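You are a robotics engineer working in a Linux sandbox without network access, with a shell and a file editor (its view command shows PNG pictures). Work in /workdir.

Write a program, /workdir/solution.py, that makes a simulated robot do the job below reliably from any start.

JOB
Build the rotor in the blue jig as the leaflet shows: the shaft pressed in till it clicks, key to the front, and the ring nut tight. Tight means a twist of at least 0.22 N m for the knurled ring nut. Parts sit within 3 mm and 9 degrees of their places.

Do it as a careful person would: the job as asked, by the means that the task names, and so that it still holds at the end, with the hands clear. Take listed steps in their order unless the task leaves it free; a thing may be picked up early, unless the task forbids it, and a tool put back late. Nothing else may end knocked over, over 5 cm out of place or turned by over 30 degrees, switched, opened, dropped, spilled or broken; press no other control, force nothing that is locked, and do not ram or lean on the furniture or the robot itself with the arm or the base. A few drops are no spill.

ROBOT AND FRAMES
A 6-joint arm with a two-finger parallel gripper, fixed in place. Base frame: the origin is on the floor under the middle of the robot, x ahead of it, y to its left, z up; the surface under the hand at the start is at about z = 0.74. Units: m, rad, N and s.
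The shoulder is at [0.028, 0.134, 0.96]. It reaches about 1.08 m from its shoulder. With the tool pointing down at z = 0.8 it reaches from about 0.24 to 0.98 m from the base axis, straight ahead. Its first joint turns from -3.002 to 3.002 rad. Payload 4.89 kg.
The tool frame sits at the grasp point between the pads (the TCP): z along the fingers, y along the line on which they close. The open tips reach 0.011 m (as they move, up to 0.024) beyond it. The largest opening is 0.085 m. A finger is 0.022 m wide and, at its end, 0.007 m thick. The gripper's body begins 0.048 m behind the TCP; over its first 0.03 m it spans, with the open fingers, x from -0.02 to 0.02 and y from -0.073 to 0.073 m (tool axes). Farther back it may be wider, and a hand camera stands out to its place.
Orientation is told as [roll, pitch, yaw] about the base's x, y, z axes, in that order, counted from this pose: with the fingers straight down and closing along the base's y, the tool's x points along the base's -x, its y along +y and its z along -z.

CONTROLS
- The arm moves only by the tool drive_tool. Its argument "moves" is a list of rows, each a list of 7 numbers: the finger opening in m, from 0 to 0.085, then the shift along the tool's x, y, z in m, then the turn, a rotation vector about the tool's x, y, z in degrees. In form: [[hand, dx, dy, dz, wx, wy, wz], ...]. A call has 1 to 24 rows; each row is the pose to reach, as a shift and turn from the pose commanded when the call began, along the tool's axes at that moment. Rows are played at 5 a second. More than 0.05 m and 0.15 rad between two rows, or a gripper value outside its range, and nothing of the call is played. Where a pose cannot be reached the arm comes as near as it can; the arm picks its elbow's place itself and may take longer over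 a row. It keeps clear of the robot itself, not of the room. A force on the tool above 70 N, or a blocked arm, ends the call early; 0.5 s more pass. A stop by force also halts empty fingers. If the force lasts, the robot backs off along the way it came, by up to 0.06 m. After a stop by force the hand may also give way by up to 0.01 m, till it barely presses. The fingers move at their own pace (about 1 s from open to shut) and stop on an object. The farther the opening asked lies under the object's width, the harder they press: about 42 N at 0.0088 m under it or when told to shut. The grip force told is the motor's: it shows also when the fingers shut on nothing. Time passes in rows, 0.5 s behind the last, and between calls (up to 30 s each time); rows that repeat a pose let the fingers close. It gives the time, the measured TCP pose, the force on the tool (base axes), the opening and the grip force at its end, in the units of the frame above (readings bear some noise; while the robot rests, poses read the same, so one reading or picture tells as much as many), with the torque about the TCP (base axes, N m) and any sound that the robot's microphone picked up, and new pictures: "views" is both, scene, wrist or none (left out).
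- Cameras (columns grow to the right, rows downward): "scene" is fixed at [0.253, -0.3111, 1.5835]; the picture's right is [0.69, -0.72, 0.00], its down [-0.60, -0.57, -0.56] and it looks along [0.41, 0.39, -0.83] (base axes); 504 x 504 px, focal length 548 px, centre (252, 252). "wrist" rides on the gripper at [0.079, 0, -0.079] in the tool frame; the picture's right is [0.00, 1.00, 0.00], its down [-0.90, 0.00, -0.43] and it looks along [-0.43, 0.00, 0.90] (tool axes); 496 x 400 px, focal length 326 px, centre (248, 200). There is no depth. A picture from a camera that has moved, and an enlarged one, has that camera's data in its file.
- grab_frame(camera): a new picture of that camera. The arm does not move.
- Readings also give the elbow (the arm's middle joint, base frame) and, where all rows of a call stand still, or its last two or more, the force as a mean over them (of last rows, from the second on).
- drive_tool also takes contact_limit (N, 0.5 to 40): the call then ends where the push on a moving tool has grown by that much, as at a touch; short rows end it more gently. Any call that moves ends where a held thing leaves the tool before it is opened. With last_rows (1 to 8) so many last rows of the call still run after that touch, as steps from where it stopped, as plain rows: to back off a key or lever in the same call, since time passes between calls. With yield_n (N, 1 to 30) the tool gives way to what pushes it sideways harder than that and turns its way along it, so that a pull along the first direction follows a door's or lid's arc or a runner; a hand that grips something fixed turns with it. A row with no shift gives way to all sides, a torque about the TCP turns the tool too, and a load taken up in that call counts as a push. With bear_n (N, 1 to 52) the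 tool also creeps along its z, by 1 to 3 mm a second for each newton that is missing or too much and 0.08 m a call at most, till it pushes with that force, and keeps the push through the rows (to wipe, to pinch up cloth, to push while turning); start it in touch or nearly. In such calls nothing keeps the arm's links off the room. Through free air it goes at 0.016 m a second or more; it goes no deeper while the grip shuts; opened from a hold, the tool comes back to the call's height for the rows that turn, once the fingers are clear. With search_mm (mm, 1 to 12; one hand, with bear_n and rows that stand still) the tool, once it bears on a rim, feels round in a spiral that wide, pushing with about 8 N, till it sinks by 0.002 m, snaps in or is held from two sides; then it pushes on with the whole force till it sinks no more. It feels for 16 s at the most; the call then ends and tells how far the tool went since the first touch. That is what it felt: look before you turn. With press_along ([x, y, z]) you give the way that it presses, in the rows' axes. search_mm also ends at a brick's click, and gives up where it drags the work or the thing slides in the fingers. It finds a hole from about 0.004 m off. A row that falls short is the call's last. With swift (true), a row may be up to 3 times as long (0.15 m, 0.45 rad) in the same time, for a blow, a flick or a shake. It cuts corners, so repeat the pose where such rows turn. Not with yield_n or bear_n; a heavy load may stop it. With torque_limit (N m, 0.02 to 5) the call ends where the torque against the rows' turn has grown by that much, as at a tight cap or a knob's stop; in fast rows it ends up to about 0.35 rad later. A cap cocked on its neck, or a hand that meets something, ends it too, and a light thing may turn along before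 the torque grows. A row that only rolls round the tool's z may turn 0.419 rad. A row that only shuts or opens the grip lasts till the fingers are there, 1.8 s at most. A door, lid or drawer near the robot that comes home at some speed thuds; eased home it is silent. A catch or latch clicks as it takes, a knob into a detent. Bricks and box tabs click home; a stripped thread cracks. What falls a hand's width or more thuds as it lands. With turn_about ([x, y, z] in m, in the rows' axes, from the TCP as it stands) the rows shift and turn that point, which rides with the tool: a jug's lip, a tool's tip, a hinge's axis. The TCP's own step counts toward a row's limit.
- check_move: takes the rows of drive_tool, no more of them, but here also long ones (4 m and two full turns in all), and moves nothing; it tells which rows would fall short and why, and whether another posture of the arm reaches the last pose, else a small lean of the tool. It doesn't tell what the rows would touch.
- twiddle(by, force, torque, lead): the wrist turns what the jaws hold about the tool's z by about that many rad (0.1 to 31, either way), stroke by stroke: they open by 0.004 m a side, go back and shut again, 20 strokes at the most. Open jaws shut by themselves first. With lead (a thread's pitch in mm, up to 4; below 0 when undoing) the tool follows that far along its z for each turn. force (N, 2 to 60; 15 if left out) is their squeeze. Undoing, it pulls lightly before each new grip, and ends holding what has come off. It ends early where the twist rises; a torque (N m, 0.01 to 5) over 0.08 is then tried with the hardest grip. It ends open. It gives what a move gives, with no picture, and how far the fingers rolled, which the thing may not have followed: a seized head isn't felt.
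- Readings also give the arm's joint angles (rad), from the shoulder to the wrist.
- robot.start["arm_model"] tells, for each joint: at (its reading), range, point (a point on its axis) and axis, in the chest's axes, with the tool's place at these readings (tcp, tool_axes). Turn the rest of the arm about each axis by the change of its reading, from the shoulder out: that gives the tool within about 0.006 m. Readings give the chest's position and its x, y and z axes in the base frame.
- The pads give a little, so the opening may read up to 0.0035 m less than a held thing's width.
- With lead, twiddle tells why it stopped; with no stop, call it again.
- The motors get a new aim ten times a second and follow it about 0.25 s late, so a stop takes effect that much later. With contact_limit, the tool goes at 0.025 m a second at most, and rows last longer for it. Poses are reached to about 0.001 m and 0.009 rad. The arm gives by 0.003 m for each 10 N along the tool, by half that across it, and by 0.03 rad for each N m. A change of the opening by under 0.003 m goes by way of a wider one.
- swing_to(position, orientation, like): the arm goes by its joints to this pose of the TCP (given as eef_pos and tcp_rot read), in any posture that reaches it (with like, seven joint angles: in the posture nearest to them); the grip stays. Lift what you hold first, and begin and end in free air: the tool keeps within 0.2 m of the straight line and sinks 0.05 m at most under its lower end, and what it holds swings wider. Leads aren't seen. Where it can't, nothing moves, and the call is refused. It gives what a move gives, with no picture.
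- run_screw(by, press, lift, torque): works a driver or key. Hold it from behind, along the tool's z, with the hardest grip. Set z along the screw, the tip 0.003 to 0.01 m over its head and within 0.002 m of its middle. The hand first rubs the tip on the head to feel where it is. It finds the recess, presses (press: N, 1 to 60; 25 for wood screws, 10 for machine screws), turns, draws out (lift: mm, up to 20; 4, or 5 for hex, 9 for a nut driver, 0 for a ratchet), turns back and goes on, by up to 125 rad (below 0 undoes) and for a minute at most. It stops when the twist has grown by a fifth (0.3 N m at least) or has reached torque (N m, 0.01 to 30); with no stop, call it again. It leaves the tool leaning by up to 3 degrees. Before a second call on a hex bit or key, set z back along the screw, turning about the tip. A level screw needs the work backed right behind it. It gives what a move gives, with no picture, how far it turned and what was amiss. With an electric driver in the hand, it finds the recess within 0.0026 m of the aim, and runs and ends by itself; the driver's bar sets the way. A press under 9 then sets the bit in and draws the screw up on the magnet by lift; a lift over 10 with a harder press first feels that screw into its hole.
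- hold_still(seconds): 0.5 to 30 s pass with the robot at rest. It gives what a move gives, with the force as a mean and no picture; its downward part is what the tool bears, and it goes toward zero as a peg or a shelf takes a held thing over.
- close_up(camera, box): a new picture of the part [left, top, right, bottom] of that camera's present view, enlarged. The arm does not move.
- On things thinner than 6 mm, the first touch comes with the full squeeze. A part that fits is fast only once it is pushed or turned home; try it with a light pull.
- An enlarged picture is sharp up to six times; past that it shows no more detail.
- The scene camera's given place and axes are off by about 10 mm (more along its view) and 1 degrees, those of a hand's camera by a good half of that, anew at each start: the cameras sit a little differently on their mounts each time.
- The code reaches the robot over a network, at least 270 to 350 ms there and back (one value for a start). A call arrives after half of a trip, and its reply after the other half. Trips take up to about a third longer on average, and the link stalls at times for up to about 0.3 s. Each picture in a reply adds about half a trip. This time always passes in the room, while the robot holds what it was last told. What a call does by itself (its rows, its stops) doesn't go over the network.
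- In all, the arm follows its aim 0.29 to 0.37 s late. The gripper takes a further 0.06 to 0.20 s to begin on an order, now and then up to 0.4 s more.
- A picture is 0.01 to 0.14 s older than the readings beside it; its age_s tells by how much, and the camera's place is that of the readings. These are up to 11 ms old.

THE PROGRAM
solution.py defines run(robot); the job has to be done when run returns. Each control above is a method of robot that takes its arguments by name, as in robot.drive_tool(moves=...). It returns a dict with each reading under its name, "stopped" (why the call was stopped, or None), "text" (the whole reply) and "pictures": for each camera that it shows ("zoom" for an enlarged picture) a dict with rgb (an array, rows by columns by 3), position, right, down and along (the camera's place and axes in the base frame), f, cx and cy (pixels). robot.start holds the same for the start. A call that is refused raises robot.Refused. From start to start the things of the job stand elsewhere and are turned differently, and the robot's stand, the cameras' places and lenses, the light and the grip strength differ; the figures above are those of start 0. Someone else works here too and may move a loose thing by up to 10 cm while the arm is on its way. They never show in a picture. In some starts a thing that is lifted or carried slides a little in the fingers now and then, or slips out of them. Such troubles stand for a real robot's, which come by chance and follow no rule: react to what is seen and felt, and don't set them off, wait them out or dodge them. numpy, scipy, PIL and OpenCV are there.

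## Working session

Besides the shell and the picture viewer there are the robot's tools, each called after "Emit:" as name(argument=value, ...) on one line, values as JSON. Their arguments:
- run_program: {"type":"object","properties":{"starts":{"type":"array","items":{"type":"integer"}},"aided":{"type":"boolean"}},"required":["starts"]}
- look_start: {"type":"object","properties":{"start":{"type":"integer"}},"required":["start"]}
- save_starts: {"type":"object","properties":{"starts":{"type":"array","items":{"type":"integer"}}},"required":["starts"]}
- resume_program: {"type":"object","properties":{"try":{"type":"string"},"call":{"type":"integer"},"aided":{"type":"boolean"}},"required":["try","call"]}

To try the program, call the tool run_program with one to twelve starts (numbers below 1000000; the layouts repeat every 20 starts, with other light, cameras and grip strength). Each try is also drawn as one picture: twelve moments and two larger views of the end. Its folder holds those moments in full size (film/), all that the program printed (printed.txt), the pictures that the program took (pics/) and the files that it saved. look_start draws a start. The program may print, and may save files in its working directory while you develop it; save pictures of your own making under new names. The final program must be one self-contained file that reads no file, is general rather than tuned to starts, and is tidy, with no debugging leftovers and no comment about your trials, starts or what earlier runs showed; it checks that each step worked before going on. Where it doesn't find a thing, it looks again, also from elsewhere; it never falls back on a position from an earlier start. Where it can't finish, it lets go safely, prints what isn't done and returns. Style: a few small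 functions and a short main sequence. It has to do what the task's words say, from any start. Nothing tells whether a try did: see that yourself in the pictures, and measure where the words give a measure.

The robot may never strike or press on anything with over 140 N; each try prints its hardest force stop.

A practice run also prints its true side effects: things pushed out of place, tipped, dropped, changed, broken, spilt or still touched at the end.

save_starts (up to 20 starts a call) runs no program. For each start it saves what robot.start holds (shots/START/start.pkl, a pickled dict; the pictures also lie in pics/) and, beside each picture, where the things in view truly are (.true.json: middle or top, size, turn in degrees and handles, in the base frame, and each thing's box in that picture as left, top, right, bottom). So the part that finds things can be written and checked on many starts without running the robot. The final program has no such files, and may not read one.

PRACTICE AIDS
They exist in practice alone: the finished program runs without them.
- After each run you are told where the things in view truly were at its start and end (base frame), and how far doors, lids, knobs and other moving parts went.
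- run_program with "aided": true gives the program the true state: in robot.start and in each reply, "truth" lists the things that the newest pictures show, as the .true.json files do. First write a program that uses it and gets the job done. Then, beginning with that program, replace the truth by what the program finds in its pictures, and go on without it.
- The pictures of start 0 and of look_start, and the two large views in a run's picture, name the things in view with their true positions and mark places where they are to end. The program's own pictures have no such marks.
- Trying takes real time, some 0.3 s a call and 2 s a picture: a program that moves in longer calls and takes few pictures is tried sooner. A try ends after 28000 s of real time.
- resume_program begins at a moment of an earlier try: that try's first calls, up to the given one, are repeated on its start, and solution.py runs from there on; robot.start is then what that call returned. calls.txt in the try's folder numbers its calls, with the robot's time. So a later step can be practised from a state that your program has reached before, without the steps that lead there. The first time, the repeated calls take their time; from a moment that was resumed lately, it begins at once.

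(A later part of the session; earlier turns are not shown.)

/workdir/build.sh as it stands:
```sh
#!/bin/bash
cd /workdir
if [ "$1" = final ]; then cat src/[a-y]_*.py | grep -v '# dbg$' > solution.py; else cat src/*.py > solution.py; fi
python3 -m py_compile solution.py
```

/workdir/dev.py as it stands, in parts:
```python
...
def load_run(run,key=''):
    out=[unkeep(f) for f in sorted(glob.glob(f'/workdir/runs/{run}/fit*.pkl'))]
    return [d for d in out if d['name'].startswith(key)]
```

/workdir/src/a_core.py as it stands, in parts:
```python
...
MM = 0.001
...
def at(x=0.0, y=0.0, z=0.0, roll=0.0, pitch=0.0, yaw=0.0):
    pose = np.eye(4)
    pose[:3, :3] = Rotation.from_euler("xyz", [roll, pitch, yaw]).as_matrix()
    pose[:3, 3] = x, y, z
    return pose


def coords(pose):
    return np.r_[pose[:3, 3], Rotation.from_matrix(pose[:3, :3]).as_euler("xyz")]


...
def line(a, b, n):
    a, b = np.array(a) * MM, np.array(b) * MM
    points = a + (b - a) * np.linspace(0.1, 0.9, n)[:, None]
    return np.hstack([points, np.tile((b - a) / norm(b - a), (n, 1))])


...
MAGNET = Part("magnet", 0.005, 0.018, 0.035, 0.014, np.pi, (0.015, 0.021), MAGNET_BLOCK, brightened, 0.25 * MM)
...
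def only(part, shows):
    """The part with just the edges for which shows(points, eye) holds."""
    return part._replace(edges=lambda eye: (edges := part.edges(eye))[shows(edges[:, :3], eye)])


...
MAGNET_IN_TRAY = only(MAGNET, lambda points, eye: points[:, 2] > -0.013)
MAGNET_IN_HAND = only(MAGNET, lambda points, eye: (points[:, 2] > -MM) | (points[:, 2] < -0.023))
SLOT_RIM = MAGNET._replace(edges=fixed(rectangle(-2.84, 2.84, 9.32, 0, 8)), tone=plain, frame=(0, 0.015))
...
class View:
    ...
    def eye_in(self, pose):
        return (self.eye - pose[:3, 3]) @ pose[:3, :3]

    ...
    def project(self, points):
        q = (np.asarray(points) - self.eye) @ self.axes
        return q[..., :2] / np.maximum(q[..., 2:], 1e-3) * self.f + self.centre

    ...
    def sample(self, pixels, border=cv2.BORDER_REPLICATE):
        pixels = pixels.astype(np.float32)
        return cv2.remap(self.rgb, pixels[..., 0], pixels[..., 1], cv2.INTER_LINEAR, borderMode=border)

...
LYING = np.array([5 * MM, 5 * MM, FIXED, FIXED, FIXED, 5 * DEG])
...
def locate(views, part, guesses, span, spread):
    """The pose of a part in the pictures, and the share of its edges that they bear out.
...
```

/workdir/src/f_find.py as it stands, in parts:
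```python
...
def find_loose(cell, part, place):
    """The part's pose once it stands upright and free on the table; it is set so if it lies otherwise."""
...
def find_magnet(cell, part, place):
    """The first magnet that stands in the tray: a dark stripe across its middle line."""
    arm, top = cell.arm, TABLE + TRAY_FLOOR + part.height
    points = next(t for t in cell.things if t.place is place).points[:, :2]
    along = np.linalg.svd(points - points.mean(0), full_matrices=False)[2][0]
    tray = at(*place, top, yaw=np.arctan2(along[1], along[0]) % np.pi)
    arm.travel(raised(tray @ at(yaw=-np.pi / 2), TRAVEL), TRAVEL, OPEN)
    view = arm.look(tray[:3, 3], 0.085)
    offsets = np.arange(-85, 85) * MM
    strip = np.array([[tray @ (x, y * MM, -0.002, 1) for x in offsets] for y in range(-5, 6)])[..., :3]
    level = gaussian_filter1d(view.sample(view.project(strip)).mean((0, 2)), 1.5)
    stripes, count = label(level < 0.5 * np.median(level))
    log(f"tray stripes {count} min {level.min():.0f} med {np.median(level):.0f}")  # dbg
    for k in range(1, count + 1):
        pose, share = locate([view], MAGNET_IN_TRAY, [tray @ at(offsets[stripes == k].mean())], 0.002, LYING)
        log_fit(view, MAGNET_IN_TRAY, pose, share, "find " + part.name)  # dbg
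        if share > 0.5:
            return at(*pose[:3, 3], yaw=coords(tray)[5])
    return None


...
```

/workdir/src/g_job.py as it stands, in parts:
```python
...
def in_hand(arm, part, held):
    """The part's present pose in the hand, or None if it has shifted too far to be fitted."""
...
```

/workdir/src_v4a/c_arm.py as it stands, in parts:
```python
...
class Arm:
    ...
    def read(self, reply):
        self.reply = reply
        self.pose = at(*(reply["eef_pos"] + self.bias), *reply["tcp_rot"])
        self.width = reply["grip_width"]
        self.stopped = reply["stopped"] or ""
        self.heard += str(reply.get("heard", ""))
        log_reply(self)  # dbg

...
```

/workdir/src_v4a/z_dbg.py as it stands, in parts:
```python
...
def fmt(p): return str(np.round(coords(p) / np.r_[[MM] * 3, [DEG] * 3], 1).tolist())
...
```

```bash
cd /workdir && cat src/g_job.py src/z_dbg.py
```

```text
# ---------------------------------------------------------------- picking and carrying

def grip_pose(cell, part, pose, seat):
    """How to take the part so that the hand has room and the wrist can turn it onto its seat."""
    yaw, base = coords(pose)[5], from_above(part, at(*pose[:3, 3]))
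    if part is SHAFT:
        return base @ at(yaw=np.clip(wrap(yaw + np.pi), -120 * DEG, 120 * DEG))
    if part is MAGNET:
        at_seat = wrap(coords(seat)[5], np.pi)
        return base @ at(yaw=at_seat + wrap(yaw - at_seat, np.pi))
    turn, obstacles = wrap(coords(seat)[5] - yaw, part.period), cell.obstacles()
    choices = [a for a in np.arange(-115, 116, 5) * DEG if abs(wrap(a + turn)) < 116 * DEG]
    return base @ at(yaw=max(choices, key=lambda a: clearance(base @ at(yaw=a), part.width + 0.012, obstacles)
                             - 0.001 * (a ** 2 + wrap(a + turn) ** 2)))


def pick(cell, part, pose, seat):
    """Take the part; its pose in the hand, or None if it was not there to be taken."""
    arm, model = cell.arm, MAGNET_IN_TRAY if part is MAGNET else part
    hand = grip_pose(cell, part, pose, seat)
    log(f"grip {fmt(hand)} clearance {clearance(hand, part.width + 0.012, cell.obstacles()):.3f}")  # dbg
    arm.travel(at(z=part.grip + 0.012) @ hand, TRAVEL, part.width + 0.012)
    view = arm.look_at(part, pose)
    now, share = locate([view], model, [pose], 0.0015, LYING)
    log_fit(view, model, now, share, "near " + part.name)  # dbg
    if share < 0.5 or not arm.shift(*arm.miss(now @ inv(pose) @ hand), step=0.005, contact_limit=8):
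        return None
    if not close_on(arm, part.width):
        return None
    held = inv(arm.pose) @ now
    held[1, 3] = 0
    return held


def in_hand(arm, part, held):
    """The part's present pose in the hand, or None if it has shifted too far to be fitted."""
    if abs(arm.width - part.width) > 0.005:
        raise Slipped
    view = arm.look_at(part, arm.pose @ held)
    model, span, spread = (MAGNET_IN_HAND, 0, SAGGING) if part is MAGNET else (part, 0.004, FREE)
    pad = at(z=part.grip / 2 - tip_depth(part.width))
    slides = [at(z=-drop * MM) @ pad @ at(pitch=tilt * DEG) @ inv(pad)
              for drop in range(-2, 13, 2) for tilt in range(-16, 17, 2)]
    for guesses in [view.hand @ held], [view.hand @ slide @ held for slide in slides]:
        pose, share = locate([view], model, guesses, span, spread)
        log_fit(view, model, pose, share, f"held {part.name} {fmt(inv(view.hand) @ pose)} was {fmt(held)}")  # dbg
        if share > 0.75:
            break
    return inv(view.hand) @ pose if share > 0.6 else None


# ---------------------------------------------------------------- feeding a part onto its seat

def over(cell, part, seat):
    """The part's pose over its seat, clear of the shaft."""
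    return raised(seat, cell.jig[2, 3] + (0 if part is SHAFT else SHAFT_RISE) + part.height + 0.006)


def feed(cell, part, seat, held, search):
    """Lower the held part as far toward its seat as the hand can go; False if it is caught on the way."""
    arm, mouth = cell.arm, over(cell, part, seat)
    if part is MAGNET:
        mouth, seat = at(z=MAGNET.height + 0.005) @ seat, at(z=MAGNET.grip + 0.006) @ seat
    arm.move(over(cell, part, seat) @ inv(held), mouth @ inv(held))
    arm.trim(mouth @ inv(held), (held @ (0, 0, -part.height, 1))[:3])
    log("at mouth", arm.miss(mouth @ inv(held), (held @ (0, 0, -part.height, 1))[:3]) * 1000)  # dbg
    floor = max((seat @ inv(held))[2, 3], cell.jig[2, 3] + SHAFT_RISE - PALM + 0.005)
    slack = {SHAFT.name: 0.008, NUT.name: 0.016}.get(part.name, 0.003)
    arm.shift(z=floor - 0.002 - arm.pose[2, 3], step=0.003, contact_limit=10)
    log(f"short by {1000*(arm.pose[2,3]-floor):.1f}", arm.miss(mouth @ inv(held), (held @ (0, 0, -part.height, 1))[:3]) * 1000)  # dbg
    if search and arm.pose[2, 3] - floor > slack:
        arm.shift(rest=2, bear_n=12, search_mm=4)
        log(f"searched, short by {1000*(arm.pose[2,3]-floor):.1f}", arm.reply["text"])  # dbg
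    return arm.pose[2, 3] - floor < slack


def press_home(cell):
    """Push the shaft harder by steps; True once its click was heard."""
    for _ in range(3):
        if not re.search("snap|click", cell.arm.heard):
            cell.arm.shift(z=-0.008, step=0.002, contact_limit=14)
    return bool(re.search("snap|click", cell.arm.heard))


def wring(arm, hand, **guard):
    """One brisk stroke on the nut with the hardest grip; True if it stops by torque or ends on a firm twist."""
    arm.move(hand, rest=1)
    arm.trim(hand, (0, 0, 0))
    arm.grip(0)
    arm.read(arm.robot.drive_tool(moves=[[0, 0, 0, 0, 0, 0, 22 * k] for k in range(1, 9)], **guard))
    resisted = "torque" in arm.stopped or arm.reply["moment"][2] > FIRM
    log("wring", guard, resisted, arm.reply["moment"][2], [t["yaw"] for t in arm.look().truth if "nut" in t["name"]])  # dbg
    let_go(arm)
    return resisted


def tighten(cell):
    """Run the nut down till it resists the twist asked for, then work it firm.

    A stop by torque lets the wrist spring back and ease the nut, so the last strokes run to their end.
    """
    arm = cell.arm
    hand = at(*cell.middle, cell.jig[2, 3] + cell.stack + 0.0055 + tip_depth(NUT.width), yaw=88 * DEG)
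    for _ in range(ATTEMPTS):
        arm.read(arm.robot.twiddle(by=11, force=15, torque=TIGHT, lead=THREAD_PITCH))
        arm.opening, arm.taken_at = NUT.width + 0.012, None
        if all(wring(arm, hand, torque_limit=TIGHT) for _ in range(2)):
            for _ in range(6):
                if wring(arm, hand):
                    break
            return True
        arm.move(hand, rest=1)
    raise Unfinished("the ring nut did not come tight")


def bring(cell, part, pose, seat):
    """Pick the part up, feed it onto its seat, make it fast and let go; False if that did not come about."""
    arm = cell.arm
    held = pick(cell, part, pose, seat)
    if held is None:
        return False
    seat = turned_toward(part, seat, held)
    height = (over(cell, part, seat) @ inv(held))[2, 3]
    arm.travel(over(cell, part, seat) @ inv(held), height + 0.01)
    arm.heard = ""
    for attempt in range(3):
        held = in_hand(arm, part, held)
        if held is None:
            break
        make_fast = {SHAFT.name: press_home, NUT.name: tighten}.get(part.name, lambda cell: True)
        if feed(cell, part, seat, held, search=attempt > 0) and make_fast(cell):
            let_go(arm)
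            return True
        arm.move(raised(arm.pose, height), step=0.005, contact_limit=20)
    set_down(arm, arm.taken_at)
    return False


# ---------------------------------------------------------------- the steps and their checks

def attempt(cell, part, pose, seat):
    """One go at fitting a part; it ends with the open hand over the jig."""
    try:
        done = bring(cell, part, find(cell, part) if pose is None else pose, seat)
    except Slipped:
        log("SLIPPED", part.name)  # dbg
        done, cell.arm.taken_at = False, None
    cell.arm.travel(at(*cell.middle, TRAVEL), TRAVEL)
    return done


def on_jig(cell, part, seat):
    """The part's pose on its seat or caught above it, or None if it is not on the jig."""
    model = part if part is SHAFT else only(part, beside_shaft)
    view = cell.arm.look_at(part, at(z=0.01) @ seat, 0.012)
    room = 0.02 if part is SHAFT else over(cell, part, seat)[2, 3] - seat[2, 3] - 0.02
    caught = [guess for z in np.arange(0, room, 0.003) for guess in turned(part, at(z=z) @ seat)]
    for guesses in [seat], caught or [seat]:
        pose, share = locate([view], model, guesses, MM, LEVEL)
        log_fit(view, model, pose, share, f"seated {part.name} " + fmt(inv(seat) @ pose))  # dbg
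        if share > 0.6 and pose[2, 3] > seat[2, 3] - 0.003:
            return pose
    return None


def fit(cell, part, height):
    """Fit a part with its top at that height over the jig; its pose there."""
    seat, pose = cell.jig @ at(z=height), None
    for _ in range(ATTEMPTS):
        done = attempt(cell, part, pose, seat)
        pose = on_jig(cell, part, seat)
        if pose is None:
            cell.survey()
        elif pose[2, 3] - seat[2, 3] < 0.003 and (done or part is not SHAFT):
            return pose
        elif done and part in (SHAFT, NUT):
            break
    raise Unfinished(f"the {part.name} does not sit in its place")


def fit_shaft(cell):
    fit(cell, SHAFT, SHAFT_RISE)
    cell.stack = COLLAR


def stack(cell, part):
    cell.top = fit(cell, part, cell.stack + part.height)
    cell.stack += part.height


def in_slot(cell, slot):
    """Whether the slot's rim lies open to view, and whether a magnet's end shows in it between two dark gaps."""
    view = cell.arm.look_at(SLOT_RIM, slot)
    rim, share = locate([view], SLOT_RIM, [slot], MM, LYING)
    across = np.array([[rim @ (x * MM, y * MM, -MM, 1) for x in np.linspace(-2.6, 2.6, 27)] for y in range(-6, 7, 2)])
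    level = view.sample(view.project(across[..., :3])).mean(2) + 3
    ridge = level[:, 11:16].mean(1) / np.maximum(level[:, :7].min(1), level[:, -7:].min(1))
    log_fit(view, SLOT_RIM, rim, share, f"slot ridge {np.sort(ridge)[1]:.1f} rim " + fmt(inv(slot) @ rim))  # dbg
    return share > 0.8, np.sort(ridge)[1] > 2


def push_flush(cell, slot):
    """Push a magnet that stands proud down into its slot with the shut finger tips."""
    arm = cell.arm
    hand = at(*slot[:2, 3], slot[2, 3] + tip_depth(0), yaw=wrap(coords(slot)[5], np.pi))
    arm.travel(at(z=MAGNET.height) @ hand, TRAVEL, 0)
    arm.move(hand, step=0.003, contact_limit=10)


def fit_magnet(cell, slot):
    slot = at(*cell.middle, cell.jig[2, 3] + cell.stack, yaw=coords(cell.top)[5]) @ slot
    for _ in range(ATTEMPTS):
        done = attempt(cell, MAGNET, None, at(z=-MM) @ slot)
        flush, filled = in_slot(cell, slot)
        if not flush:
            if find_loose(cell, MAGNET, slot[:2, 3]) is None:
                push_flush(cell, slot)
            cell.arm.travel(at(*cell.middle, TRAVEL), TRAVEL, MAGNET.width + 0.012)
            flush, filled = in_slot(cell, slot)
        if flush and (done or filled):
            return
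        if done:
            break
        cell.survey()
    raise Unfinished("a magnet does not sit in its slot")


def withdraw(arm):
    """Set down whatever is still held and take the open hand well clear."""
    with suppress(Slipped, arm.robot.Refused):
        if arm.taken_at is not None:
            set_down(arm, arm.taken_at)
    let_go(arm)
    arm.travel(raised(arm.pose, TRAVEL + 0.1), TRAVEL + 0.1, OPEN)


def run(robot):
    cell = Cell(robot)
    steps = [("find the jig", calibrate), ("shaft", fit_shaft), ("lower end ring", stack, RING),
             ("lower pack", stack, PACK), ("upper pack", stack, PACK),
             *[(f"magnet {k + 1}", fit_magnet, slot) for k, slot in enumerate(SLOTS)],
             ("upper end ring", stack, RING), ("ring nut", stack, NUT), ("ball bearing", stack, BEARING)]
    try:
        while steps:
            _, step, *arguments = steps[0]
            step(cell, *arguments)
            steps.pop(0)
        print("The rotor is built.")
    except (Unfinished, Slipped, robot.Refused) as problem:
        print(f"Stopped: {problem}. Not done: {', '.join(step[0] for step in steps)}.")
    withdraw(cell.arm)


np.set_printoptions(precision=2, suppress=True, linewidth=200)
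DBG = {"n": 0, "blobs": False, "truth": [], "file": open("log.txt", "w")}
def log(*text): print(*text, file=DBG["file"], flush=True)
def fmt(p): return str(np.round(coords(p) / np.r_[[MM] * 3, [DEG] * 3], 1).tolist())
def log_reply(arm):
    r = arm.reply
    known = ("t", "eef_pos", "tcp_rot", "force", "moment", "grip_width", "grasp_force", "joint angles", "elbow", "chest position", "chest axes", "text", "pictures", "truth", "arm_model", "stopped", "joints allow a turn about the tool's z of", "mean force")
    extra = {k: v for k, v in r.items() if k not in known and not k.startswith("stopped")}
    log(f"   t={r['t']} {fmt(arm.pose)} F{r['force']} M{r['moment']} w={1000*r['grip_width']:.1f} g={r['grasp_force']}", (r["stopped"] or "")[:90], extra or "")
def log_view(arm, view, reply):
    DBG["truth"] = reply.get("truth") or []
    if isinstance(DBG["truth"], dict): DBG["truth"] = DBG["truth"].get("things", [])
    view.truth = DBG["truth"]
def log_blob(kind, place, size, fill, tint, light):
    if DBG["blobs"]: log("blob", kind, (place * 1000).round(), (size * 1000).round(), round(fill, 2), np.median(tint, axis=0), np.percentile(light, [10, 50, 90]))
import pickle
def keep(path, view, **more):
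    v = copy(view); v.rgb = cv2.imencode(".png", view.rgb.clip(0, 255).astype(np.uint8))[1]
    pickle.dump(dict(view=vars(v), **more), open(path + ".pkl", "wb"))
def log_things(cell, views):
    DBG["s"] = DBG.get("s", 0) + 1
    for k, v in enumerate(views): keep(f"survey{DBG['s']:02d}_{k}", v, truth=getattr(v, "truth", None))
    log("things", DBG["s"], [(t.kind, (t.place * 1000).round().astype(int).tolist()) for t in cell.things])
def log_fit(view, part, pose, share, name, save=True):
    DBG["n"] += save
    true = ""
    try:
        near = [t for t in DBG["truth"] if "centre" in t and any(w in name and w in t["name"] for w in ("shaft", "end ring", "pack", "magnet", "nut", "bearing"))]
        if near:
            t = min(near, key=lambda t: norm(np.array(t["centre"]) - pose[:3, 3]))
            true = f" TRUE {(np.array(t['centre']) * 1000).round(1).tolist()} top {t['foot_top_z'][1] * 1000:.0f} yaw {t['yaw']} tilt {t['tilt']}"
    except Exception as e:
        true = repr(e)
    text = f"fit{DBG['n']:03d} {name}: {fmt(pose)} share {share:.2f}{true}"
    log(text)
    if save: keep(f"fit{DBG['n']:03d}", view, pose=pose, share=share, name=name, line=text, edges=put(pose, part.edges(view.eye_in(pose))))
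def log_inspect(views, part, foot, level, fits):
    shape, pose, share = max(fits, key=lambda fit: fit[2])
    k = [f[0] is shape for f in fits].index(True)
    log_fit(views[0], shape, pose, share, f"inspect {part.name} level={level} posture {k} of {[round(float(f[2]), 2) for f in fits]}")
    if level: keep(f"side{DBG['n']:03d}", views[1], pose=pose, part=part.name, foot=foot, edges=put(pose, shape.edges(views[1].eye_in(pose))))
```

```bash
cd /workdir && cat dev.py && cat t58.py && ls runs | tail -30 && grep -E "fit.* (find magnet|near magnet|held magnet)" runs/013_start18/log.txt runs/013_start22/log.txt | cut -c1-260
```

```text
import json,glob,pickle,sys,time
from PIL import Image
exec(''.join(open(f).read() for f in sorted(glob.glob('/workdir/src/*.py'))))
np.set_printoptions(precision=3,suppress=True,linewidth=160)
def pic(path):
    d=json.load(open(path[:-4]+'.json')); d['rgb']=np.array(Image.open(path).convert('RGB')); return d
def draw(v,E,k=1):
    im=cv2.resize(v.rgb.clip(0,255).astype(np.uint8),None,fx=k,fy=k,interpolation=cv2.INTER_CUBIC)
    for u in v.project(E[:,:3]): cv2.circle(im,tuple(np.round(((u+.5)*k-.5)*8).astype(int).tolist()),8,(255,0,0),-1,cv2.LINE_AA,3)
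    return im
def show(ims,cols,out='v/a.png',scale=1):
    if scale!=1: ims=[cv2.resize(np.clip(i,0,255).astype(np.uint8),None,fx=scale,fy=scale,interpolation=cv2.INTER_AREA) for i in ims]
    h=max(i.shape[0] for i in ims);w=max(i.shape[1] for i in ims);rows=(len(ims)+cols-1)//cols
    M=np.zeros((h*rows,w*cols,3),np.uint8)
    for k,i in enumerate(ims): M[(k//cols)*h:(k//cols)*h+i.shape[0],(k%cols)*w:(k%cols)*w+i.shape[1]]=np.clip(i,0,255)
    cv2.imwrite(out,M[...,::-1])
def unkeep(path):
    d=pickle.load(open(path,'rb')); v=View.__new__(View); v.__dict__.update(d['view']); v.rgb=cv2.imdecode(v.rgb,1).astype(np.float32); d['view']=v; d['file']=path
    if ' was ' in d.get('name',''):
        d['was']=at(*np.array(eval(d['name'].split(' was ')[1]))*np.r_[[MM]*3,[DEG]*3])
    return d
def load_run(run,key=''):
    out=[unkeep(f) for f in sorted(glob.glob(f'/workdir/runs/{run}/fit*.pkl'))]
    return [d for d in out if d['name'].startswith(key)]
from dev import *
ims=[]
for r in '013_start18','013_start22':
    D=load_run(r,'find magnet')
    ims+=[d['view'].rgb[130:270] for d in D]
    print([d['line'][:70] for d in D])
show(ims,2,out='v/a.png')
ims=[]
for r in '013_start18','013_start22':
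    ims+=[draw(d['view'],d['edges']) for d in load_run(r,'near magnet')[-2:]+load_run(r,'held magnet')[-1:]]
show(ims,3,out='v/b.png')
a=cv2.imread('v/a.png');b=cv2.imread('v/b.png');a=cv2.resize(a,(b.shape[1],a.shape[0]*b.shape[1]//a.shape[1]))
cv2.imwrite('v/a.png',np.vstack([a,b]))
011_start9
012_start10
012_start11
012_start12
012_start13
012_start14
012_start9
013_start17
013_start18
013_start19
013_start21
013_start22
013_start23
014_start22
015_start19
016_start17
016_start18
016_start19
016_start22
017_start19
018_start19
019_start17
019_start19
019_start3
019_start9
020_start10
020_start17
020_start19
020_start21
020_start9
runs/013_start18/log.txt:fit030 find magnet: [690.0, -242.5, 779.0, 0.0, 0.0, 89.6] share 1.00
runs/013_start18/log.txt:fit031 near magnet: [689.7, -242.5, 779.0, -0.0, -0.0, 90.2] share 1.00
runs/013_start18/log.txt:fit032 held magnet [0.7, 0.0, -9.3, 0.0, 0.2, -0.1] was [0.7, 0.0, -9.4, -0.0, 0.3, -0.1]: [643.1, 55.9, 908.5, 0.1, 0.1, 45.2] share 1.00
runs/013_start18/log.txt:fit034 find magnet: [689.5, -197.6, 779.0, 0.0, 0.0, 90.0] share 0.93
runs/013_start18/log.txt:fit035 near magnet: [689.5, -197.6, 779.0, 0.0, 0.0, 89.8] share 1.00
runs/013_start18/log.txt:fit036 held magnet [0.5, 0.0, -11.3, 0.1, 0.0, -179.8] was [0.5, 0.0, -10.8, 0.1, 0.2, -179.8]: [644.3, 24.0, 909.2, 0.1, -0.1, 135.6] share 1.00
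runs/013_start18/log.txt:fit038 find magnet: [689.6, -152.6, 779.0, 0.0, -0.0, 90.3] share 1.00
runs/013_start18/log.txt:fit039 near magnet: [689.6, -152.5, 779.0, -0.0, 0.0, 90.0] share 1.00
runs/013_start18/log.txt:fit040 held magnet [0.8, 0.4, -10.1, -0.0, 0.0, 179.9] was [0.8, 0.0, -10.4, 0.0, -0.1, 179.9]: [615.4, 54.6, 909.8, -0.0, 0.1, 134.9] share 0.95
runs/013_start18/log.txt:fit042 find magnet: [689.1, -112.7, 779.0, -0.0, 0.0, 90.0] share 0.87
runs/013_start18/log.txt:fit043 near magnet: [689.0, -112.6, 779.0, -0.0, 0.0, 90.1] share 0.86
runs/013_start18/log.txt:fit044 held magnet [-0.5, -0.4, -8.5, -0.1, -0.4, -0.2] was [-0.5, 0.0, -9.2, -0.1, -0.3, -0.2]: [615.8, 24.8, 910.7, 0.2, -0.2, 45.0] share 0.70
runs/013_start18/log.txt:fit045 held magnet [-2.1, 0.1, -12.9, -0.0, -15.3, -0.2] was [-0.5, 0.0, -9.2, -0.1, -0.3, -0.2]: [614.3, 24.0, 906.4, 0.3, -15.0, 45.0] share 1.00
runs/013_start18/log.txt:fit046 held magnet [-1.9, 0.1, -13.7, -0.0, -15.7, -0.2] was [-2.1, 0.1, -12.9, -0.0, -15.3, -0.2]: [614.9, 24.1, 907.3, -0.2, -0.5, 45.5] share 1.00
runs/013_start22/log.txt:fit027 find magnet: [640.7, -392.5, 779.0, 0.0, 0.0, 89.6] share 1.00
runs/013_start22/log.txt:fit028 near magnet: [640.6, -392.6, 779.0, 0.0, -0.0, 90.0] share 1.00
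runs/013_start22/log.txt:fit029 held magnet [-0.8, 0.2, -10.9, 0.2, 0.2, 0.1] was [-0.8, 0.0, -11.2, 0.2, 0.1, 0.1]: [594.0, -94.1, 909.3, -0.3, 0.2, 45.3] share 1.00
runs/013_start22/log.txt:fit031 find magnet: [640.3, -347.4, 779.0, 0.0, 0.0, 89.9] share 0.93
runs/013_start22/log.txt:fit032 near magnet: [640.8, -347.5, 779.0, -0.0, 0.0, 90.0] share 1.00
runs/013_start22/log.txt:fit033 held magnet [0.1, 0.2, -11.6, 0.2, -0.4, -180.0] was [0.1, 0.0, -11.2, 0.2, -0.2, -180.0]: [596.0, -124.5, 911.0, -0.2, -0.5, 135.1] share 1.00
runs/013_start22/log.txt:fit035 find magnet: [640.6, -302.4, 779.0, 0.0, -0.0, 90.6] share 0.93
runs/013_start22/log.txt:fit036 near magnet: [640.7, -302.3, 779.0, -0.0, 0.0, 90.0] share 1.00
runs/013_start22/log.txt:fit037 held magnet [-0.4, 0.2, -10.0, -0.2, -0.0, -179.8] was [-0.4, 0.0, -10.0, -0.2, 0.0, -179.8]: [565.9, -95.4, 909.9, -0.0, -0.2, 135.4] share 1.00
runs/013_start22/log.txt:fit039 find magnet: [640.0, -262.3, 779.0, -0.0, 0.0, 90.0] share 0.87
runs/013_start22/log.txt:fit040 near magnet: [639.9, -262.4, 779.0, 0.0, 0.0, 89.9] share 0.89
runs/013_start22/log.txt:fit041 held magnet [-0.9, 0.9, -9.7, -0.1, -1.6, -0.2] was [-0.9, 0.0, -9.9, -0.1, -0.1, -0.2]: [564.0, -124.3, 910.9, 0.2, -1.8, 45.2] share 0.66
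runs/013_start22/log.txt:fit042 held magnet [-2.8, 0.2, -13.8, -0.0, -15.3, -0.3] was [-0.9, 0.0, -9.9, -0.1, -0.1, -0.2]: [563.1, -126.2, 906.8, 0.3, -15.5, 45.1] share 0.95
runs/013_start22/log.txt:fit043 held magnet [-2.9, 0.2, -13.7, -0.0, -15.3, -0.3] was [-2.8, 0.2, -13.8, -0.0, -15.3, -0.3]: [565.9, -123.8, 907.7, 0.0, 0.4, 45.0] share 1.00
```

View /workdir/v/a.png

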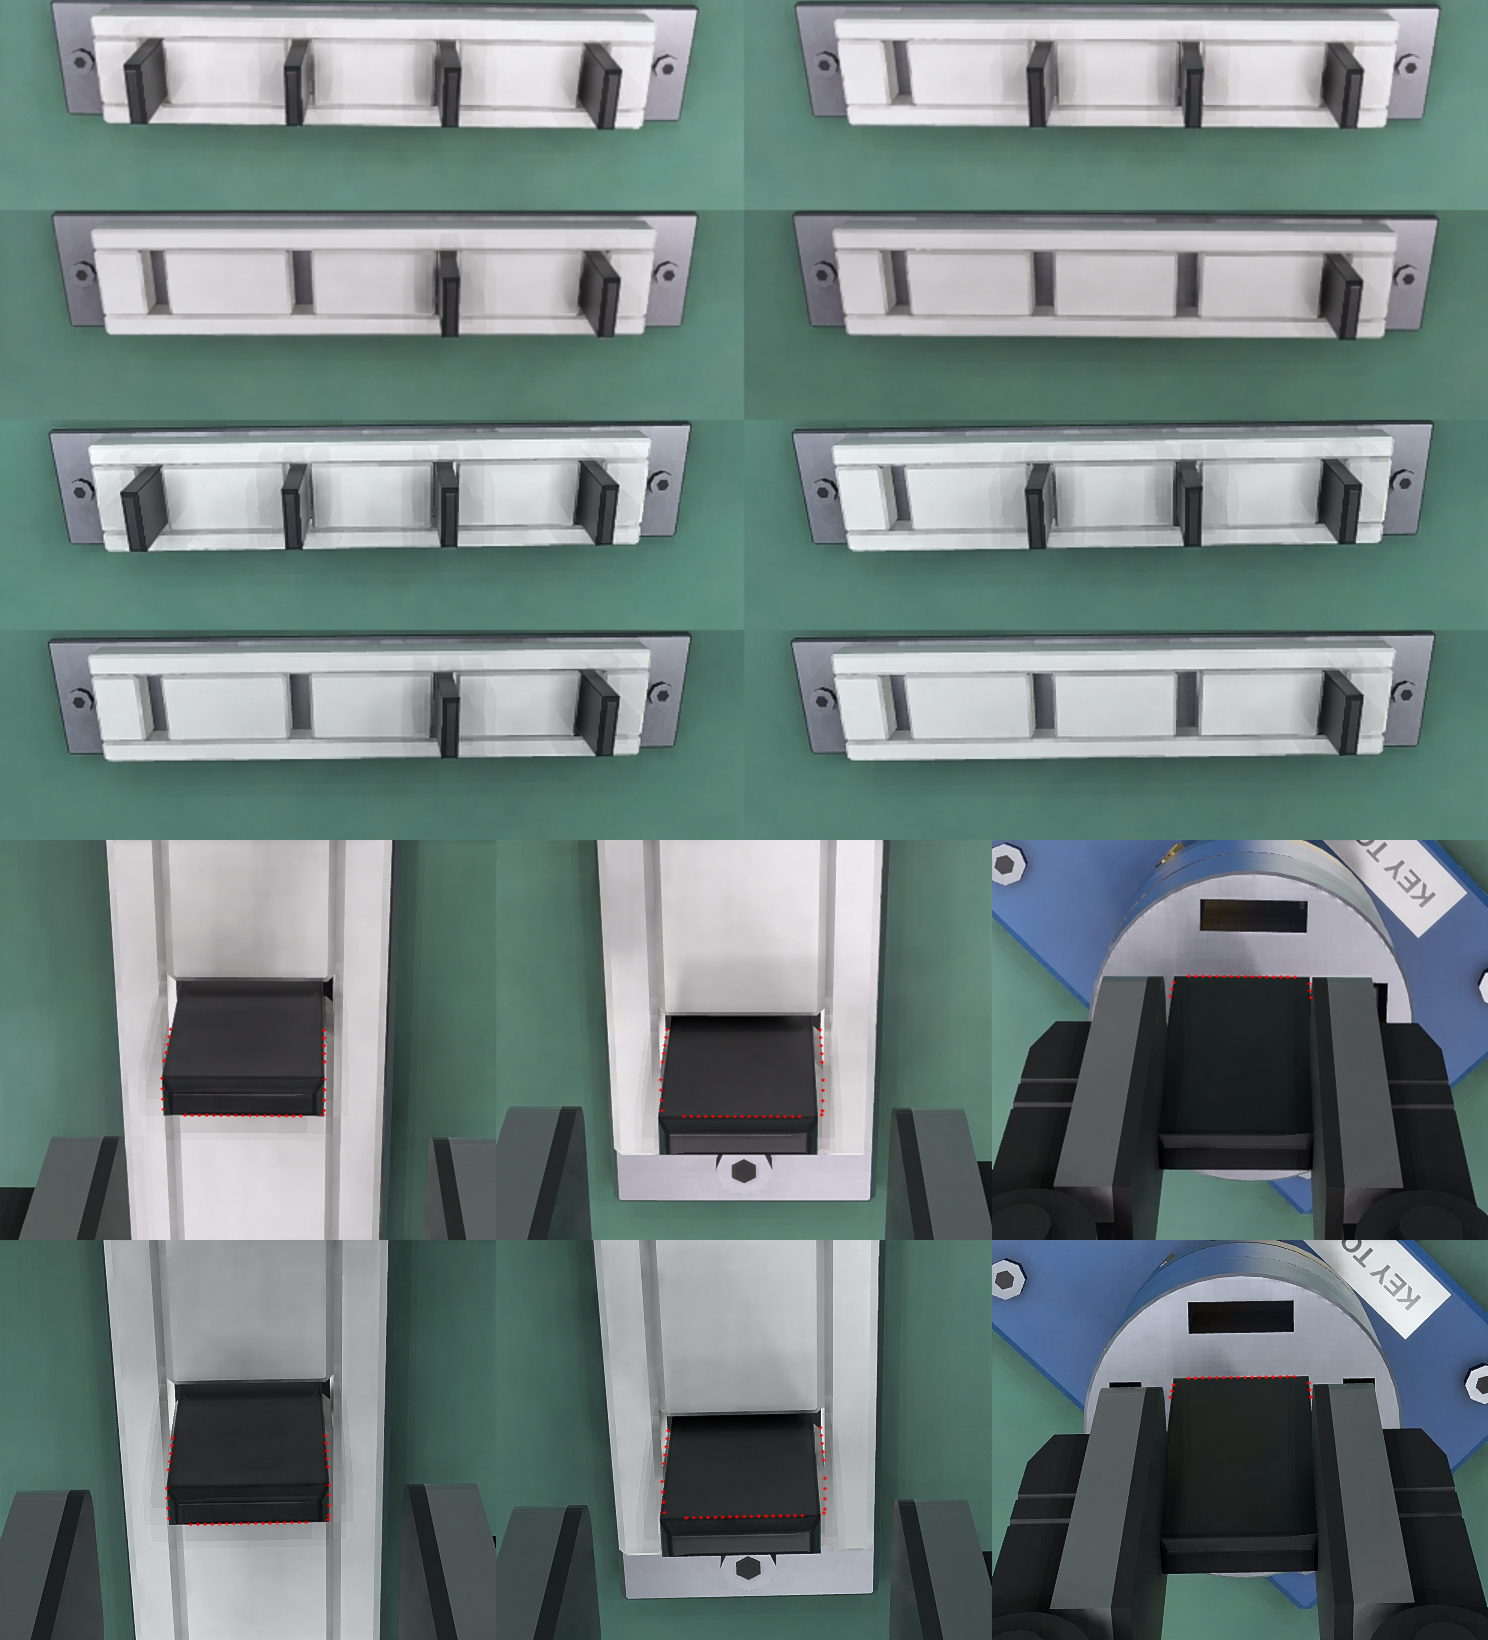

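```bash
cd /workdir && cp -r src src_v4b && python3 - <<'E'
import re
p='src/a_core.py'; s=open(p).read()
s=s.replace("(points[:, 2] > -MM) | (points[:, 2] < -0.023))","(points[:, 2] > -0.003) | (points[:, 2] < -0.023))")
open(p,'w').write(s)
p='src/f_find.py'; s=open(p).read()
s=s.replace("""        pose, share = locate([view], MAGNET_IN_TRAY, [tray @ at(offsets[stripes == k].mean())], 0.002, LYING)
""","""        ends = offsets[stripes == k][[0, -1]] + np.array([1, -1]) * part.length / 2
        end = ends[np.argmax(abs(ends - view.eye_in(tray)[0]))]
        pose, share = locate([view], MAGNET_IN_TRAY, [tray @ at(end)], 0.002, LYING)
""")
s=s.replace('''"""The first magnet that stands in the tray: a dark stripe across its middle line."""''','''"""The first magnet that stands in the tray: a dark stripe across its middle line, its top at the far end."""''')
open(p,'w').write(s)
E
cat > t59.py <<'E'
from dev import *
import os
for r in sorted(os.listdir('runs')):
    if not r.startswith(('011','012','013')): continue
    for d in load_run(r,'find magnet'):
        view=d['view']; part=MAGNET
        pose=d['pose']
        tray=at(*pose[:2,3],pose[2,3],yaw=coords(pose)[5]%np.pi)
        offsets = np.arange(-150, 150) * MM
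        strip = np.array([[tray @ (x, y * MM, -0.002, 1) for x in offsets] for y in range(-5, 6)])[..., :3]
        level = gaussian_filter1d(view.sample(view.project(strip)).mean((0, 2)), 1.5)
        e=view.eye_in(tray)[0]
        ok=abs(offsets-e)<0.085
        stripes, count = label((level < 0.5 * np.median(level[ok]))&ok)
        out=[]
        for k in range(1,count+1):
            ends = offsets[stripes == k][[0, -1]] + np.array([1, -1]) * part.length / 2
            end = ends[np.argmax(abs(ends - e))]
            p, share = locate([view], MAGNET_IN_TRAY, [tray @ at(end)], 0.002, LYING)
            out.append((round(end*1000,1),round((inv(tray)@p)[0,3]*1000,1),round(share,2)))
        print(r,[tuple(map(float,o)) for o in out])
E
python3 t59.py
```

```text
011_start13 [(1.5, 0.1, 0.97), (44.5, 45.0, 0.86), (90.5, 89.4, 0.86), (134.5, 134.4, 0.9)]
011_start13 [(-0.5, 0.2, 0.79), (43.5, 44.6, 0.86), (88.5, 89.6, 0.87)]
011_start13 [(-0.5, -0.1, 0.86), (43.5, 44.9, 0.97)]
011_start13 [(-1.5, 0.0, 1.0)]
011_start16 [(1.5, 0.0, 0.97), (44.5, 45.1, 0.86), (90.5, 89.7, 0.93), (134.5, 134.8, 1.0)]
011_start16 [(1.5, 0.0, 0.81), (49.5, 49.7, 0.83), (93.5, 94.4, 0.9), (137.5, 139.4, 1.0)]
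011_start16 [(0.5, -0.0, 0.77), (47.5, 49.0, 0.86), (92.5, 94.1, 1.0)]
011_start16 [(-1.5, -0.2, 0.9), (43.5, 44.9, 0.97)]
012_start11 [(1.5, 0.0, 1.0), (45.5, 45.0, 0.93), (90.5, 89.6, 0.9), (134.5, 134.7, 1.0)]
012_start12 [(1.5, 0.0, 1.0), (44.5, 45.1, 0.9), (90.5, 89.6, 0.89), (134.5, 134.6, 1.0)]
012_start13 [(1.5, 0.1, 1.0), (44.5, 45.1, 0.86), (90.5, 89.6, 0.86), (134.5, 134.7, 0.97)]
012_start14 [(1.5, 0.0, 0.97), (44.5, 45.1, 0.86), (90.5, 89.5, 0.86), (135.5, 134.6, 0.97)]
012_start9 [(1.5, 0.0, 1.0), (44.5, 45.1, 1.0), (90.5, 90.0, 0.93), (134.5, 135.0, 1.0)]
013_start17 [(1.5, -0.0, 1.0), (45.5, 45.1, 0.93), (89.5, 89.8, 0.83), (133.5, 134.9, 1.0)]
013_start17 [(0.5, 0.0, 0.86), (43.5, 44.7, 0.93), (88.5, 89.8, 1.0)]
013_start17 [(-0.5, -0.0, 0.9), (43.5, 45.1, 1.0)]
013_start17 [(-1.5, -0.0, 1.0)]
013_start18 [(1.5, 0.0, 1.0), (44.5, 45.1, 0.97), (89.5, 89.9, 1.0), (133.5, 134.9, 1.0)]
013_start18 [(-0.5, -0.0, 0.97), (44.5, 44.7, 0.96), (88.5, 89.8, 1.0)]
013_start18 [(-0.5, 0.0, 1.0), (43.5, 45.1, 1.0)]
013_start18 [(3.5, 4.9, 1.0)]
013_start19 [(1.5, -0.0, 1.0), (44.5, 45.0, 0.9), (89.5, 89.7, 0.86), (133.5, 134.6, 1.0)]
013_start19 [(0.5, -0.0, 0.93), (44.5, 44.7, 0.86), (88.5, 89.7, 1.0)]
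013_start19 [(-0.5, 0.0, 0.9), (43.5, 45.1, 1.0)]
013_start19 [(-1.5, 0.0, 1.0)]
013_start21 [(1.5, -0.0, 0.97), (44.5, 45.1, 0.9), (89.5, 89.9, 0.93), (133.5, 135.1, 1.0)]
013_start21 [(-0.5, -0.0, 0.9), (43.5, 44.8, 0.93), (88.5, 89.9, 1.0)]
013_start21 [(-0.5, 0.0, 0.97), (43.5, 45.2, 1.0)]
013_start21 [(-1.5, 0.0, 1.0)]
013_start22 [(1.5, 0.0, 1.0), (44.5, 45.1, 1.0), (89.5, 90.0, 0.9), (133.5, 135.1, 1.0)]
013_start22 [(0.5, 0.0, 0.93), (43.5, 44.9, 0.97), (88.5, 89.9, 1.0)]
013_start22 [(-0.5, 0.0, 0.93), (43.5, 45.1, 1.0)]
013_start22 [(3.5, 5.0, 1.0)]
013_start23 [(1.5, 0.0, 0.97), (44.5, 45.1, 0.86), (89.5, 89.6, 0.86), (133.5, 134.7, 0.97)]
013_start23 [(-0.5, -0.0, 0.86), (44.5, 44.6, 0.86), (88.5, 89.7, 1.0)]
013_start23 [(-1.5, -0.0, 0.83), (43.5, 45.1, 0.97)]
013_start23 [(-1.5, 0.0, 0.97)]
```

```bash
cd /workdir && sed -i 's/\[tray @ at(end)\], 0.002, LYING/[tray @ at(end)], 0.003, LYING/' src/f_find.py && cat > t60.py <<'E'
from dev import *
import os
class A: pass
for r in sorted(os.listdir('runs')):
    if not r.startswith(('011','012','013')): continue
    for d in load_run(r,'held magnet'):
        view=d['view']
        if 'was' not in d or not hasattr(view,'hand'): continue
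        a=A(); a.width=0.018; a.pose=view.hand; a.look_at=lambda *k: view
        out=[]
        globals()['log_fit']=None
        import dev
        dev.log_fit=lambda v,m,p,s,n: out.append((fmt(inv(view.hand)@p),round(float(s),2)))
        h=dev.in_hand(a,MAGNET,d['was'])
        print(r,d['name'][12:50],round(float(d['share']),2),'->',out)
E
python3 t60.py
```

```text
013_start17 [0.1, 0.2, -11.6, -0.2, -0.1, 0.2] was 1.0 -> [('[0.1, 0.2, -11.6, -0.2, -0.1, 0.2]', 0.85)]
013_start17 [1.8, 0.2, -11.6, 0.3, -0.0, 179.9] wa 1.0 -> [('[1.8, 0.3, -11.6, 0.3, 0.0, 179.9]', 0.83)]
013_start17 [0.4, 0.1, -10.1, -0.3, 0.2, 179.9] wa 1.0 -> [('[0.4, 0.1, -10.1, -0.3, 0.2, 179.9]', 0.83)]
013_start17 [1.2, 0.2, -14.3, -0.1, 0.1, -0.4] was 1.0 -> [('[1.2, 0.2, -14.4, -0.1, 0.1, -0.4]', 0.83)]
013_start18 [0.7, 0.0, -9.3, 0.0, 0.2, -0.1] was [ 1.0 -> [('[0.7, 0.1, -9.3, 0.0, 0.2, -0.1]', 0.94)]
013_start18 [0.5, 0.0, -11.3, 0.1, 0.0, -179.8] wa 1.0 -> [('[0.5, 0.0, -11.3, 0.1, 0.0, -179.8]', 0.91)]
013_start18 [0.8, 0.4, -10.1, -0.0, 0.0, 179.9] wa 0.95 -> [('[0.8, 0.4, -10.1, -0.0, 0.0, 179.9]', 0.94)]
013_start18 [-0.5, -0.4, -8.5, -0.1, -0.4, -0.2] w 0.7 -> [('[-0.5, -0.6, -8.5, -0.1, -0.4, -0.2]', 0.7), ('[-1.6, -0.1, -7.3, -0.1, -8.9, -0.2]', 0.82)]
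013_start18 [-2.1, 0.1, -12.9, -0.0, -15.3, -0.2]  1.0 -> [('[-0.5, -0.6, -8.5, -0.1, -0.4, -0.2]', 0.7), ('[-1.6, -0.1, -7.3, -0.1, -8.9, -0.2]', 0.82)]
013_start18 [-1.9, 0.1, -13.7, -0.0, -15.7, -0.2]  1.0 -> [('[2.8, -0.1, -30.8, 0.1, -24.9, -0.2]', 0.51), ('[2.8, -0.1, -30.8, 0.1, -24.9, -0.2]', 0.51)]
013_start19 [1.0, 0.1, -9.7, -0.3, -0.4, 0.3] was  0.98 -> [('[1.0, -0.0, -9.8, -0.3, -0.4, 0.3]', 0.92)]
013_start19 [-0.1, -0.1, -10.4, -0.2, 0.2, -179.7] 1.0 -> [('[-0.1, 0.0, -10.4, -0.2, 0.2, -179.7]', 0.86)]
013_start19 [-0.8, 0.0, -10.7, -0.1, 0.1, -179.7]  1.0 -> [('[-0.8, 0.1, -10.7, -0.1, 0.1, -179.7]', 0.88)]
013_start19 [-0.7, -0.0, -10.8, -0.2, -0.2, -0.2]  1.0 -> [('[-0.7, -0.1, -10.8, -0.2, -0.2, -0.2]', 0.92)]
013_start21 [-0.1, -0.1, -10.4, 0.1, -0.1, 0.1] wa 1.0 -> [('[-0.1, -0.1, -10.4, 0.1, -0.1, 0.1]', 0.83)]
013_start21 [1.5, -0.0, -10.5, 0.2, -0.3, -180.0]  1.0 -> [('[1.5, -0.0, -10.4, 0.2, -0.2, 180.0]', 0.83)]
013_start21 [0.2, -0.0, -10.9, -0.0, -0.2, 179.8]  1.0 -> [('[0.2, -0.0, -10.9, -0.0, -0.3, 179.8]', 0.83)]
013_start21 [0.4, -0.1, -10.9, 0.0, -0.0, 0.1] was 1.0 -> [('[0.4, -0.1, -11.0, 0.0, -0.0, 0.1]', 0.83)]
013_start22 [-0.8, 0.2, -10.9, 0.2, 0.2, 0.1] was  1.0 -> [('[-0.8, 0.2, -10.9, 0.2, 0.2, 0.1]', 0.83)]
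013_start22 [0.1, 0.2, -11.6, 0.2, -0.4, -180.0] w 1.0 -> [('[0.1, 0.2, -11.6, 0.2, -0.4, 180.0]', 0.83)]
013_start22 [-0.4, 0.2, -10.0, -0.2, -0.0, -179.8] 1.0 -> [('[-0.4, 0.1, -10.0, -0.2, -0.1, -179.8]', 0.83)]
013_start22 [-0.9, 0.9, -9.7, -0.1, -1.6, -0.2] wa 0.66 -> [('[-0.9, -0.4, -9.6, -0.1, -1.7, -0.2]', 0.6), ('[-1.9, 0.6, -6.4, -0.1, -6.3, -0.2]', 0.82)]
013_start22 [-2.8, 0.2, -13.8, -0.0, -15.3, -0.3]  0.95 -> [('[-0.9, -0.4, -9.6, -0.1, -1.7, -0.2]', 0.6), ('[-1.9, 0.6, -6.4, -0.1, -6.3, -0.2]', 0.82)]
013_start22 [-2.9, 0.2, -13.7, -0.0, -15.3, -0.3]  1.0 -> [('[1.9, 0.1, -30.5, -0.1, -23.8, -0.3]', 0.5), ('[1.9, 0.1, -30.5, -0.1, -23.8, -0.3]', 0.5)]
013_start23 [-2.6, 0.1, -6.9, 0.2, -0.5, -0.2] was 1.0 -> [('[-2.6, 0.1, -6.9, 0.2, -0.5, -0.2]', 0.83)]
013_start23 [-1.0, 0.4, -11.4, 0.1, 0.0, -179.9] w 1.0 -> [('[-1.0, 0.5, -11.4, 0.1, 0.0, -179.9]', 0.94)]
013_start23 [-3.7, 0.1, -13.6, 0.1, 0.2, -179.9] w 1.0 -> [('[-3.7, 0.1, -13.7, 0.1, 0.2, -179.9]', 0.83)]
013_start23 [2.0, 0.0, -12.4, 0.1, -0.4, -0.4] was 1.0 -> [('[2.0, -0.1, -12.4, 0.1, -0.4, -0.4]', 0.87)]
```

```bash
cd /workdir && python3 - <<'E'
p='src/a_core.py'; s=open(p).read()
s=s.replace("""MAGNET_IN_HAND = only(MAGNET, lambda points, eye: (points[:, 2] > -0.003) | (points[:, 2] < -0.023))
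""","""MAGNET_IN_HAND = only(MAGNET, lambda points, eye: (points[:, 2] < -0.023)
                      | (points[:, 2] > -0.003) & (abs(points[:, 1]) < 0.0075))
""")
open(p,'w').write(s)
p='src/g_job.py'; s=open(p).read()
s=s.replace("            if find_loose(cell, MAGNET, slot[:2, 3]) is None:","            if done or find_loose(cell, MAGNET, slot[:2, 3]) is None:")
open(p,'w').write(s)
E
python3 t60.py | cut -c1-170
```

```text
013_start17 [0.1, 0.2, -11.6, -0.2, -0.1, 0.2] was 1.0 -> [('[0.1, 0.2, -11.6, -0.2, -0.1, 0.2]', 1.0)]
013_start17 [1.8, 0.2, -11.6, 0.3, -0.0, 179.9] wa 1.0 -> [('[1.8, 0.2, -11.6, 0.3, 0.0, 179.9]', 1.0)]
013_start17 [0.4, 0.1, -10.1, -0.3, 0.2, 179.9] wa 1.0 -> [('[0.4, 0.1, -10.1, -0.3, 0.2, 179.9]', 1.0)]
013_start17 [1.2, 0.2, -14.3, -0.1, 0.1, -0.4] was 1.0 -> [('[1.2, 0.2, -14.4, -0.1, 0.1, -0.4]', 1.0)]
013_start18 [0.7, 0.0, -9.3, 0.0, 0.2, -0.1] was [ 1.0 -> [('[0.7, 0.1, -9.3, 0.0, 0.2, -0.1]', 1.0)]
013_start18 [0.5, 0.0, -11.3, 0.1, 0.0, -179.8] wa 1.0 -> [('[0.5, 0.0, -11.3, 0.1, 0.0, -179.8]', 1.0)]
013_start18 [0.8, 0.4, -10.1, -0.0, 0.0, 179.9] wa 0.95 -> [('[0.8, 0.4, -10.1, -0.0, 0.0, 179.9]', 0.95)]
013_start18 [-0.5, -0.4, -8.5, -0.1, -0.4, -0.2] w 0.7 -> [('[-0.5, -0.4, -8.5, -0.1, -0.4, -0.2]', 0.74), ('[-1.6, -0.1, -7.3, -0.1, -8.9, -0.2]', 0.9)]
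013_start18 [-2.1, 0.1, -12.9, -0.0, -15.3, -0.2]  1.0 -> [('[-0.5, -0.4, -8.5, -0.1, -0.4, -0.2]', 0.74), ('[-1.6, -0.1, -7.3, -0.1, -8.9, -0.2]', 0.9)]
013_start18 [-1.9, 0.1, -13.7, -0.0, -15.7, -0.2]  1.0 -> [('[-1.9, 0.0, -13.7, 0.0, -15.7, -0.2]', 0.54), ('[-3.5, 0.2, -21.5, 0.0, -25.6, -0.2]', 0.46)]
013_start19 [1.0, 0.1, -9.7, -0.3, -0.4, 0.3] was  0.98 -> [('[1.0, 0.1, -9.8, -0.3, -0.4, 0.3]', 0.98)]
013_start19 [-0.1, -0.1, -10.4, -0.2, 0.2, -179.7] 1.0 -> [('[-0.1, -0.1, -10.4, -0.2, 0.2, -179.7]', 1.0)]
013_start19 [-0.8, 0.0, -10.7, -0.1, 0.1, -179.7]  1.0 -> [('[-0.8, -0.0, -10.7, -0.1, 0.1, -179.7]', 1.0)]
013_start19 [-0.7, -0.0, -10.8, -0.2, -0.2, -0.2]  1.0 -> [('[-0.7, -0.0, -10.8, -0.2, -0.2, -0.2]', 1.0)]
013_start21 [-0.1, -0.1, -10.4, 0.1, -0.1, 0.1] wa 1.0 -> [('[-0.1, -0.1, -10.4, 0.1, -0.1, 0.1]', 1.0)]
013_start21 [1.5, -0.0, -10.5, 0.2, -0.3, -180.0]  1.0 -> [('[1.5, -0.0, -10.4, 0.2, -0.3, 180.0]', 1.0)]
013_start21 [0.2, -0.0, -10.9, -0.0, -0.2, 179.8]  1.0 -> [('[0.2, -0.0, -10.9, -0.0, -0.3, 179.8]', 1.0)]
013_start21 [0.4, -0.1, -10.9, 0.0, -0.0, 0.1] was 1.0 -> [('[0.4, -0.1, -11.0, 0.0, -0.0, 0.1]', 1.0)]
013_start22 [-0.8, 0.2, -10.9, 0.2, 0.2, 0.1] was  1.0 -> [('[-0.8, 0.2, -10.9, 0.2, 0.2, 0.1]', 1.0)]
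013_start22 [0.1, 0.2, -11.6, 0.2, -0.4, -180.0] w 1.0 -> [('[0.1, 0.2, -11.6, 0.2, -0.4, 180.0]', 1.0)]
013_start22 [-0.4, 0.2, -10.0, -0.2, -0.0, -179.8] 1.0 -> [('[-0.4, 0.2, -10.0, -0.2, -0.1, -179.8]', 1.0)]
013_start22 [-0.9, 0.9, -9.7, -0.1, -1.6, -0.2] wa 0.66 -> [('[-0.9, 0.9, -9.7, -0.1, -1.6, -0.2]', 0.65), ('[-1.9, 0.6, -6.4, -0.1, -6.3, -0.2]', 0.93)]
013_start22 [-2.8, 0.2, -13.8, -0.0, -15.3, -0.3]  0.95 -> [('[-0.9, 0.9, -9.7, -0.1, -1.6, -0.2]', 0.65), ('[-1.9, 0.6, -6.4, -0.1, -6.3, -0.2]', 0.93)]
013_start22 [-2.9, 0.2, -13.7, -0.0, -15.3, -0.3]  1.0 -> [('[-2.8, 0.2, -13.7, 0.0, -15.2, -0.3]', 0.52), ('[-2.8, 0.2, -13.7, 0.0, -15.2, -0.3]', 0.52)]
013_start23 [-2.6, 0.1, -6.9, 0.2, -0.5, -0.2] was 1.0 -> [('[-2.6, 0.1, -6.9, 0.2, -0.5, -0.2]', 1.0)]
013_start23 [-1.0, 0.4, -11.4, 0.1, 0.0, -179.9] w 1.0 -> [('[-1.0, 0.4, -11.4, 0.1, 0.0, -179.9]', 1.0)]
013_start23 [-3.7, 0.1, -13.6, 0.1, 0.2, -179.9] w 1.0 -> [('[-3.7, 0.1, -13.7, 0.1, 0.2, -179.9]', 1.0)]
013_start23 [2.0, 0.0, -12.4, 0.1, -0.4, -0.4] was 1.0 -> [('[2.0, 0.0, -12.4, 0.1, -0.4, -0.4]', 1.0)]
```

```bash
cd /workdir && ./build.sh && nproc
```

```text
2
```

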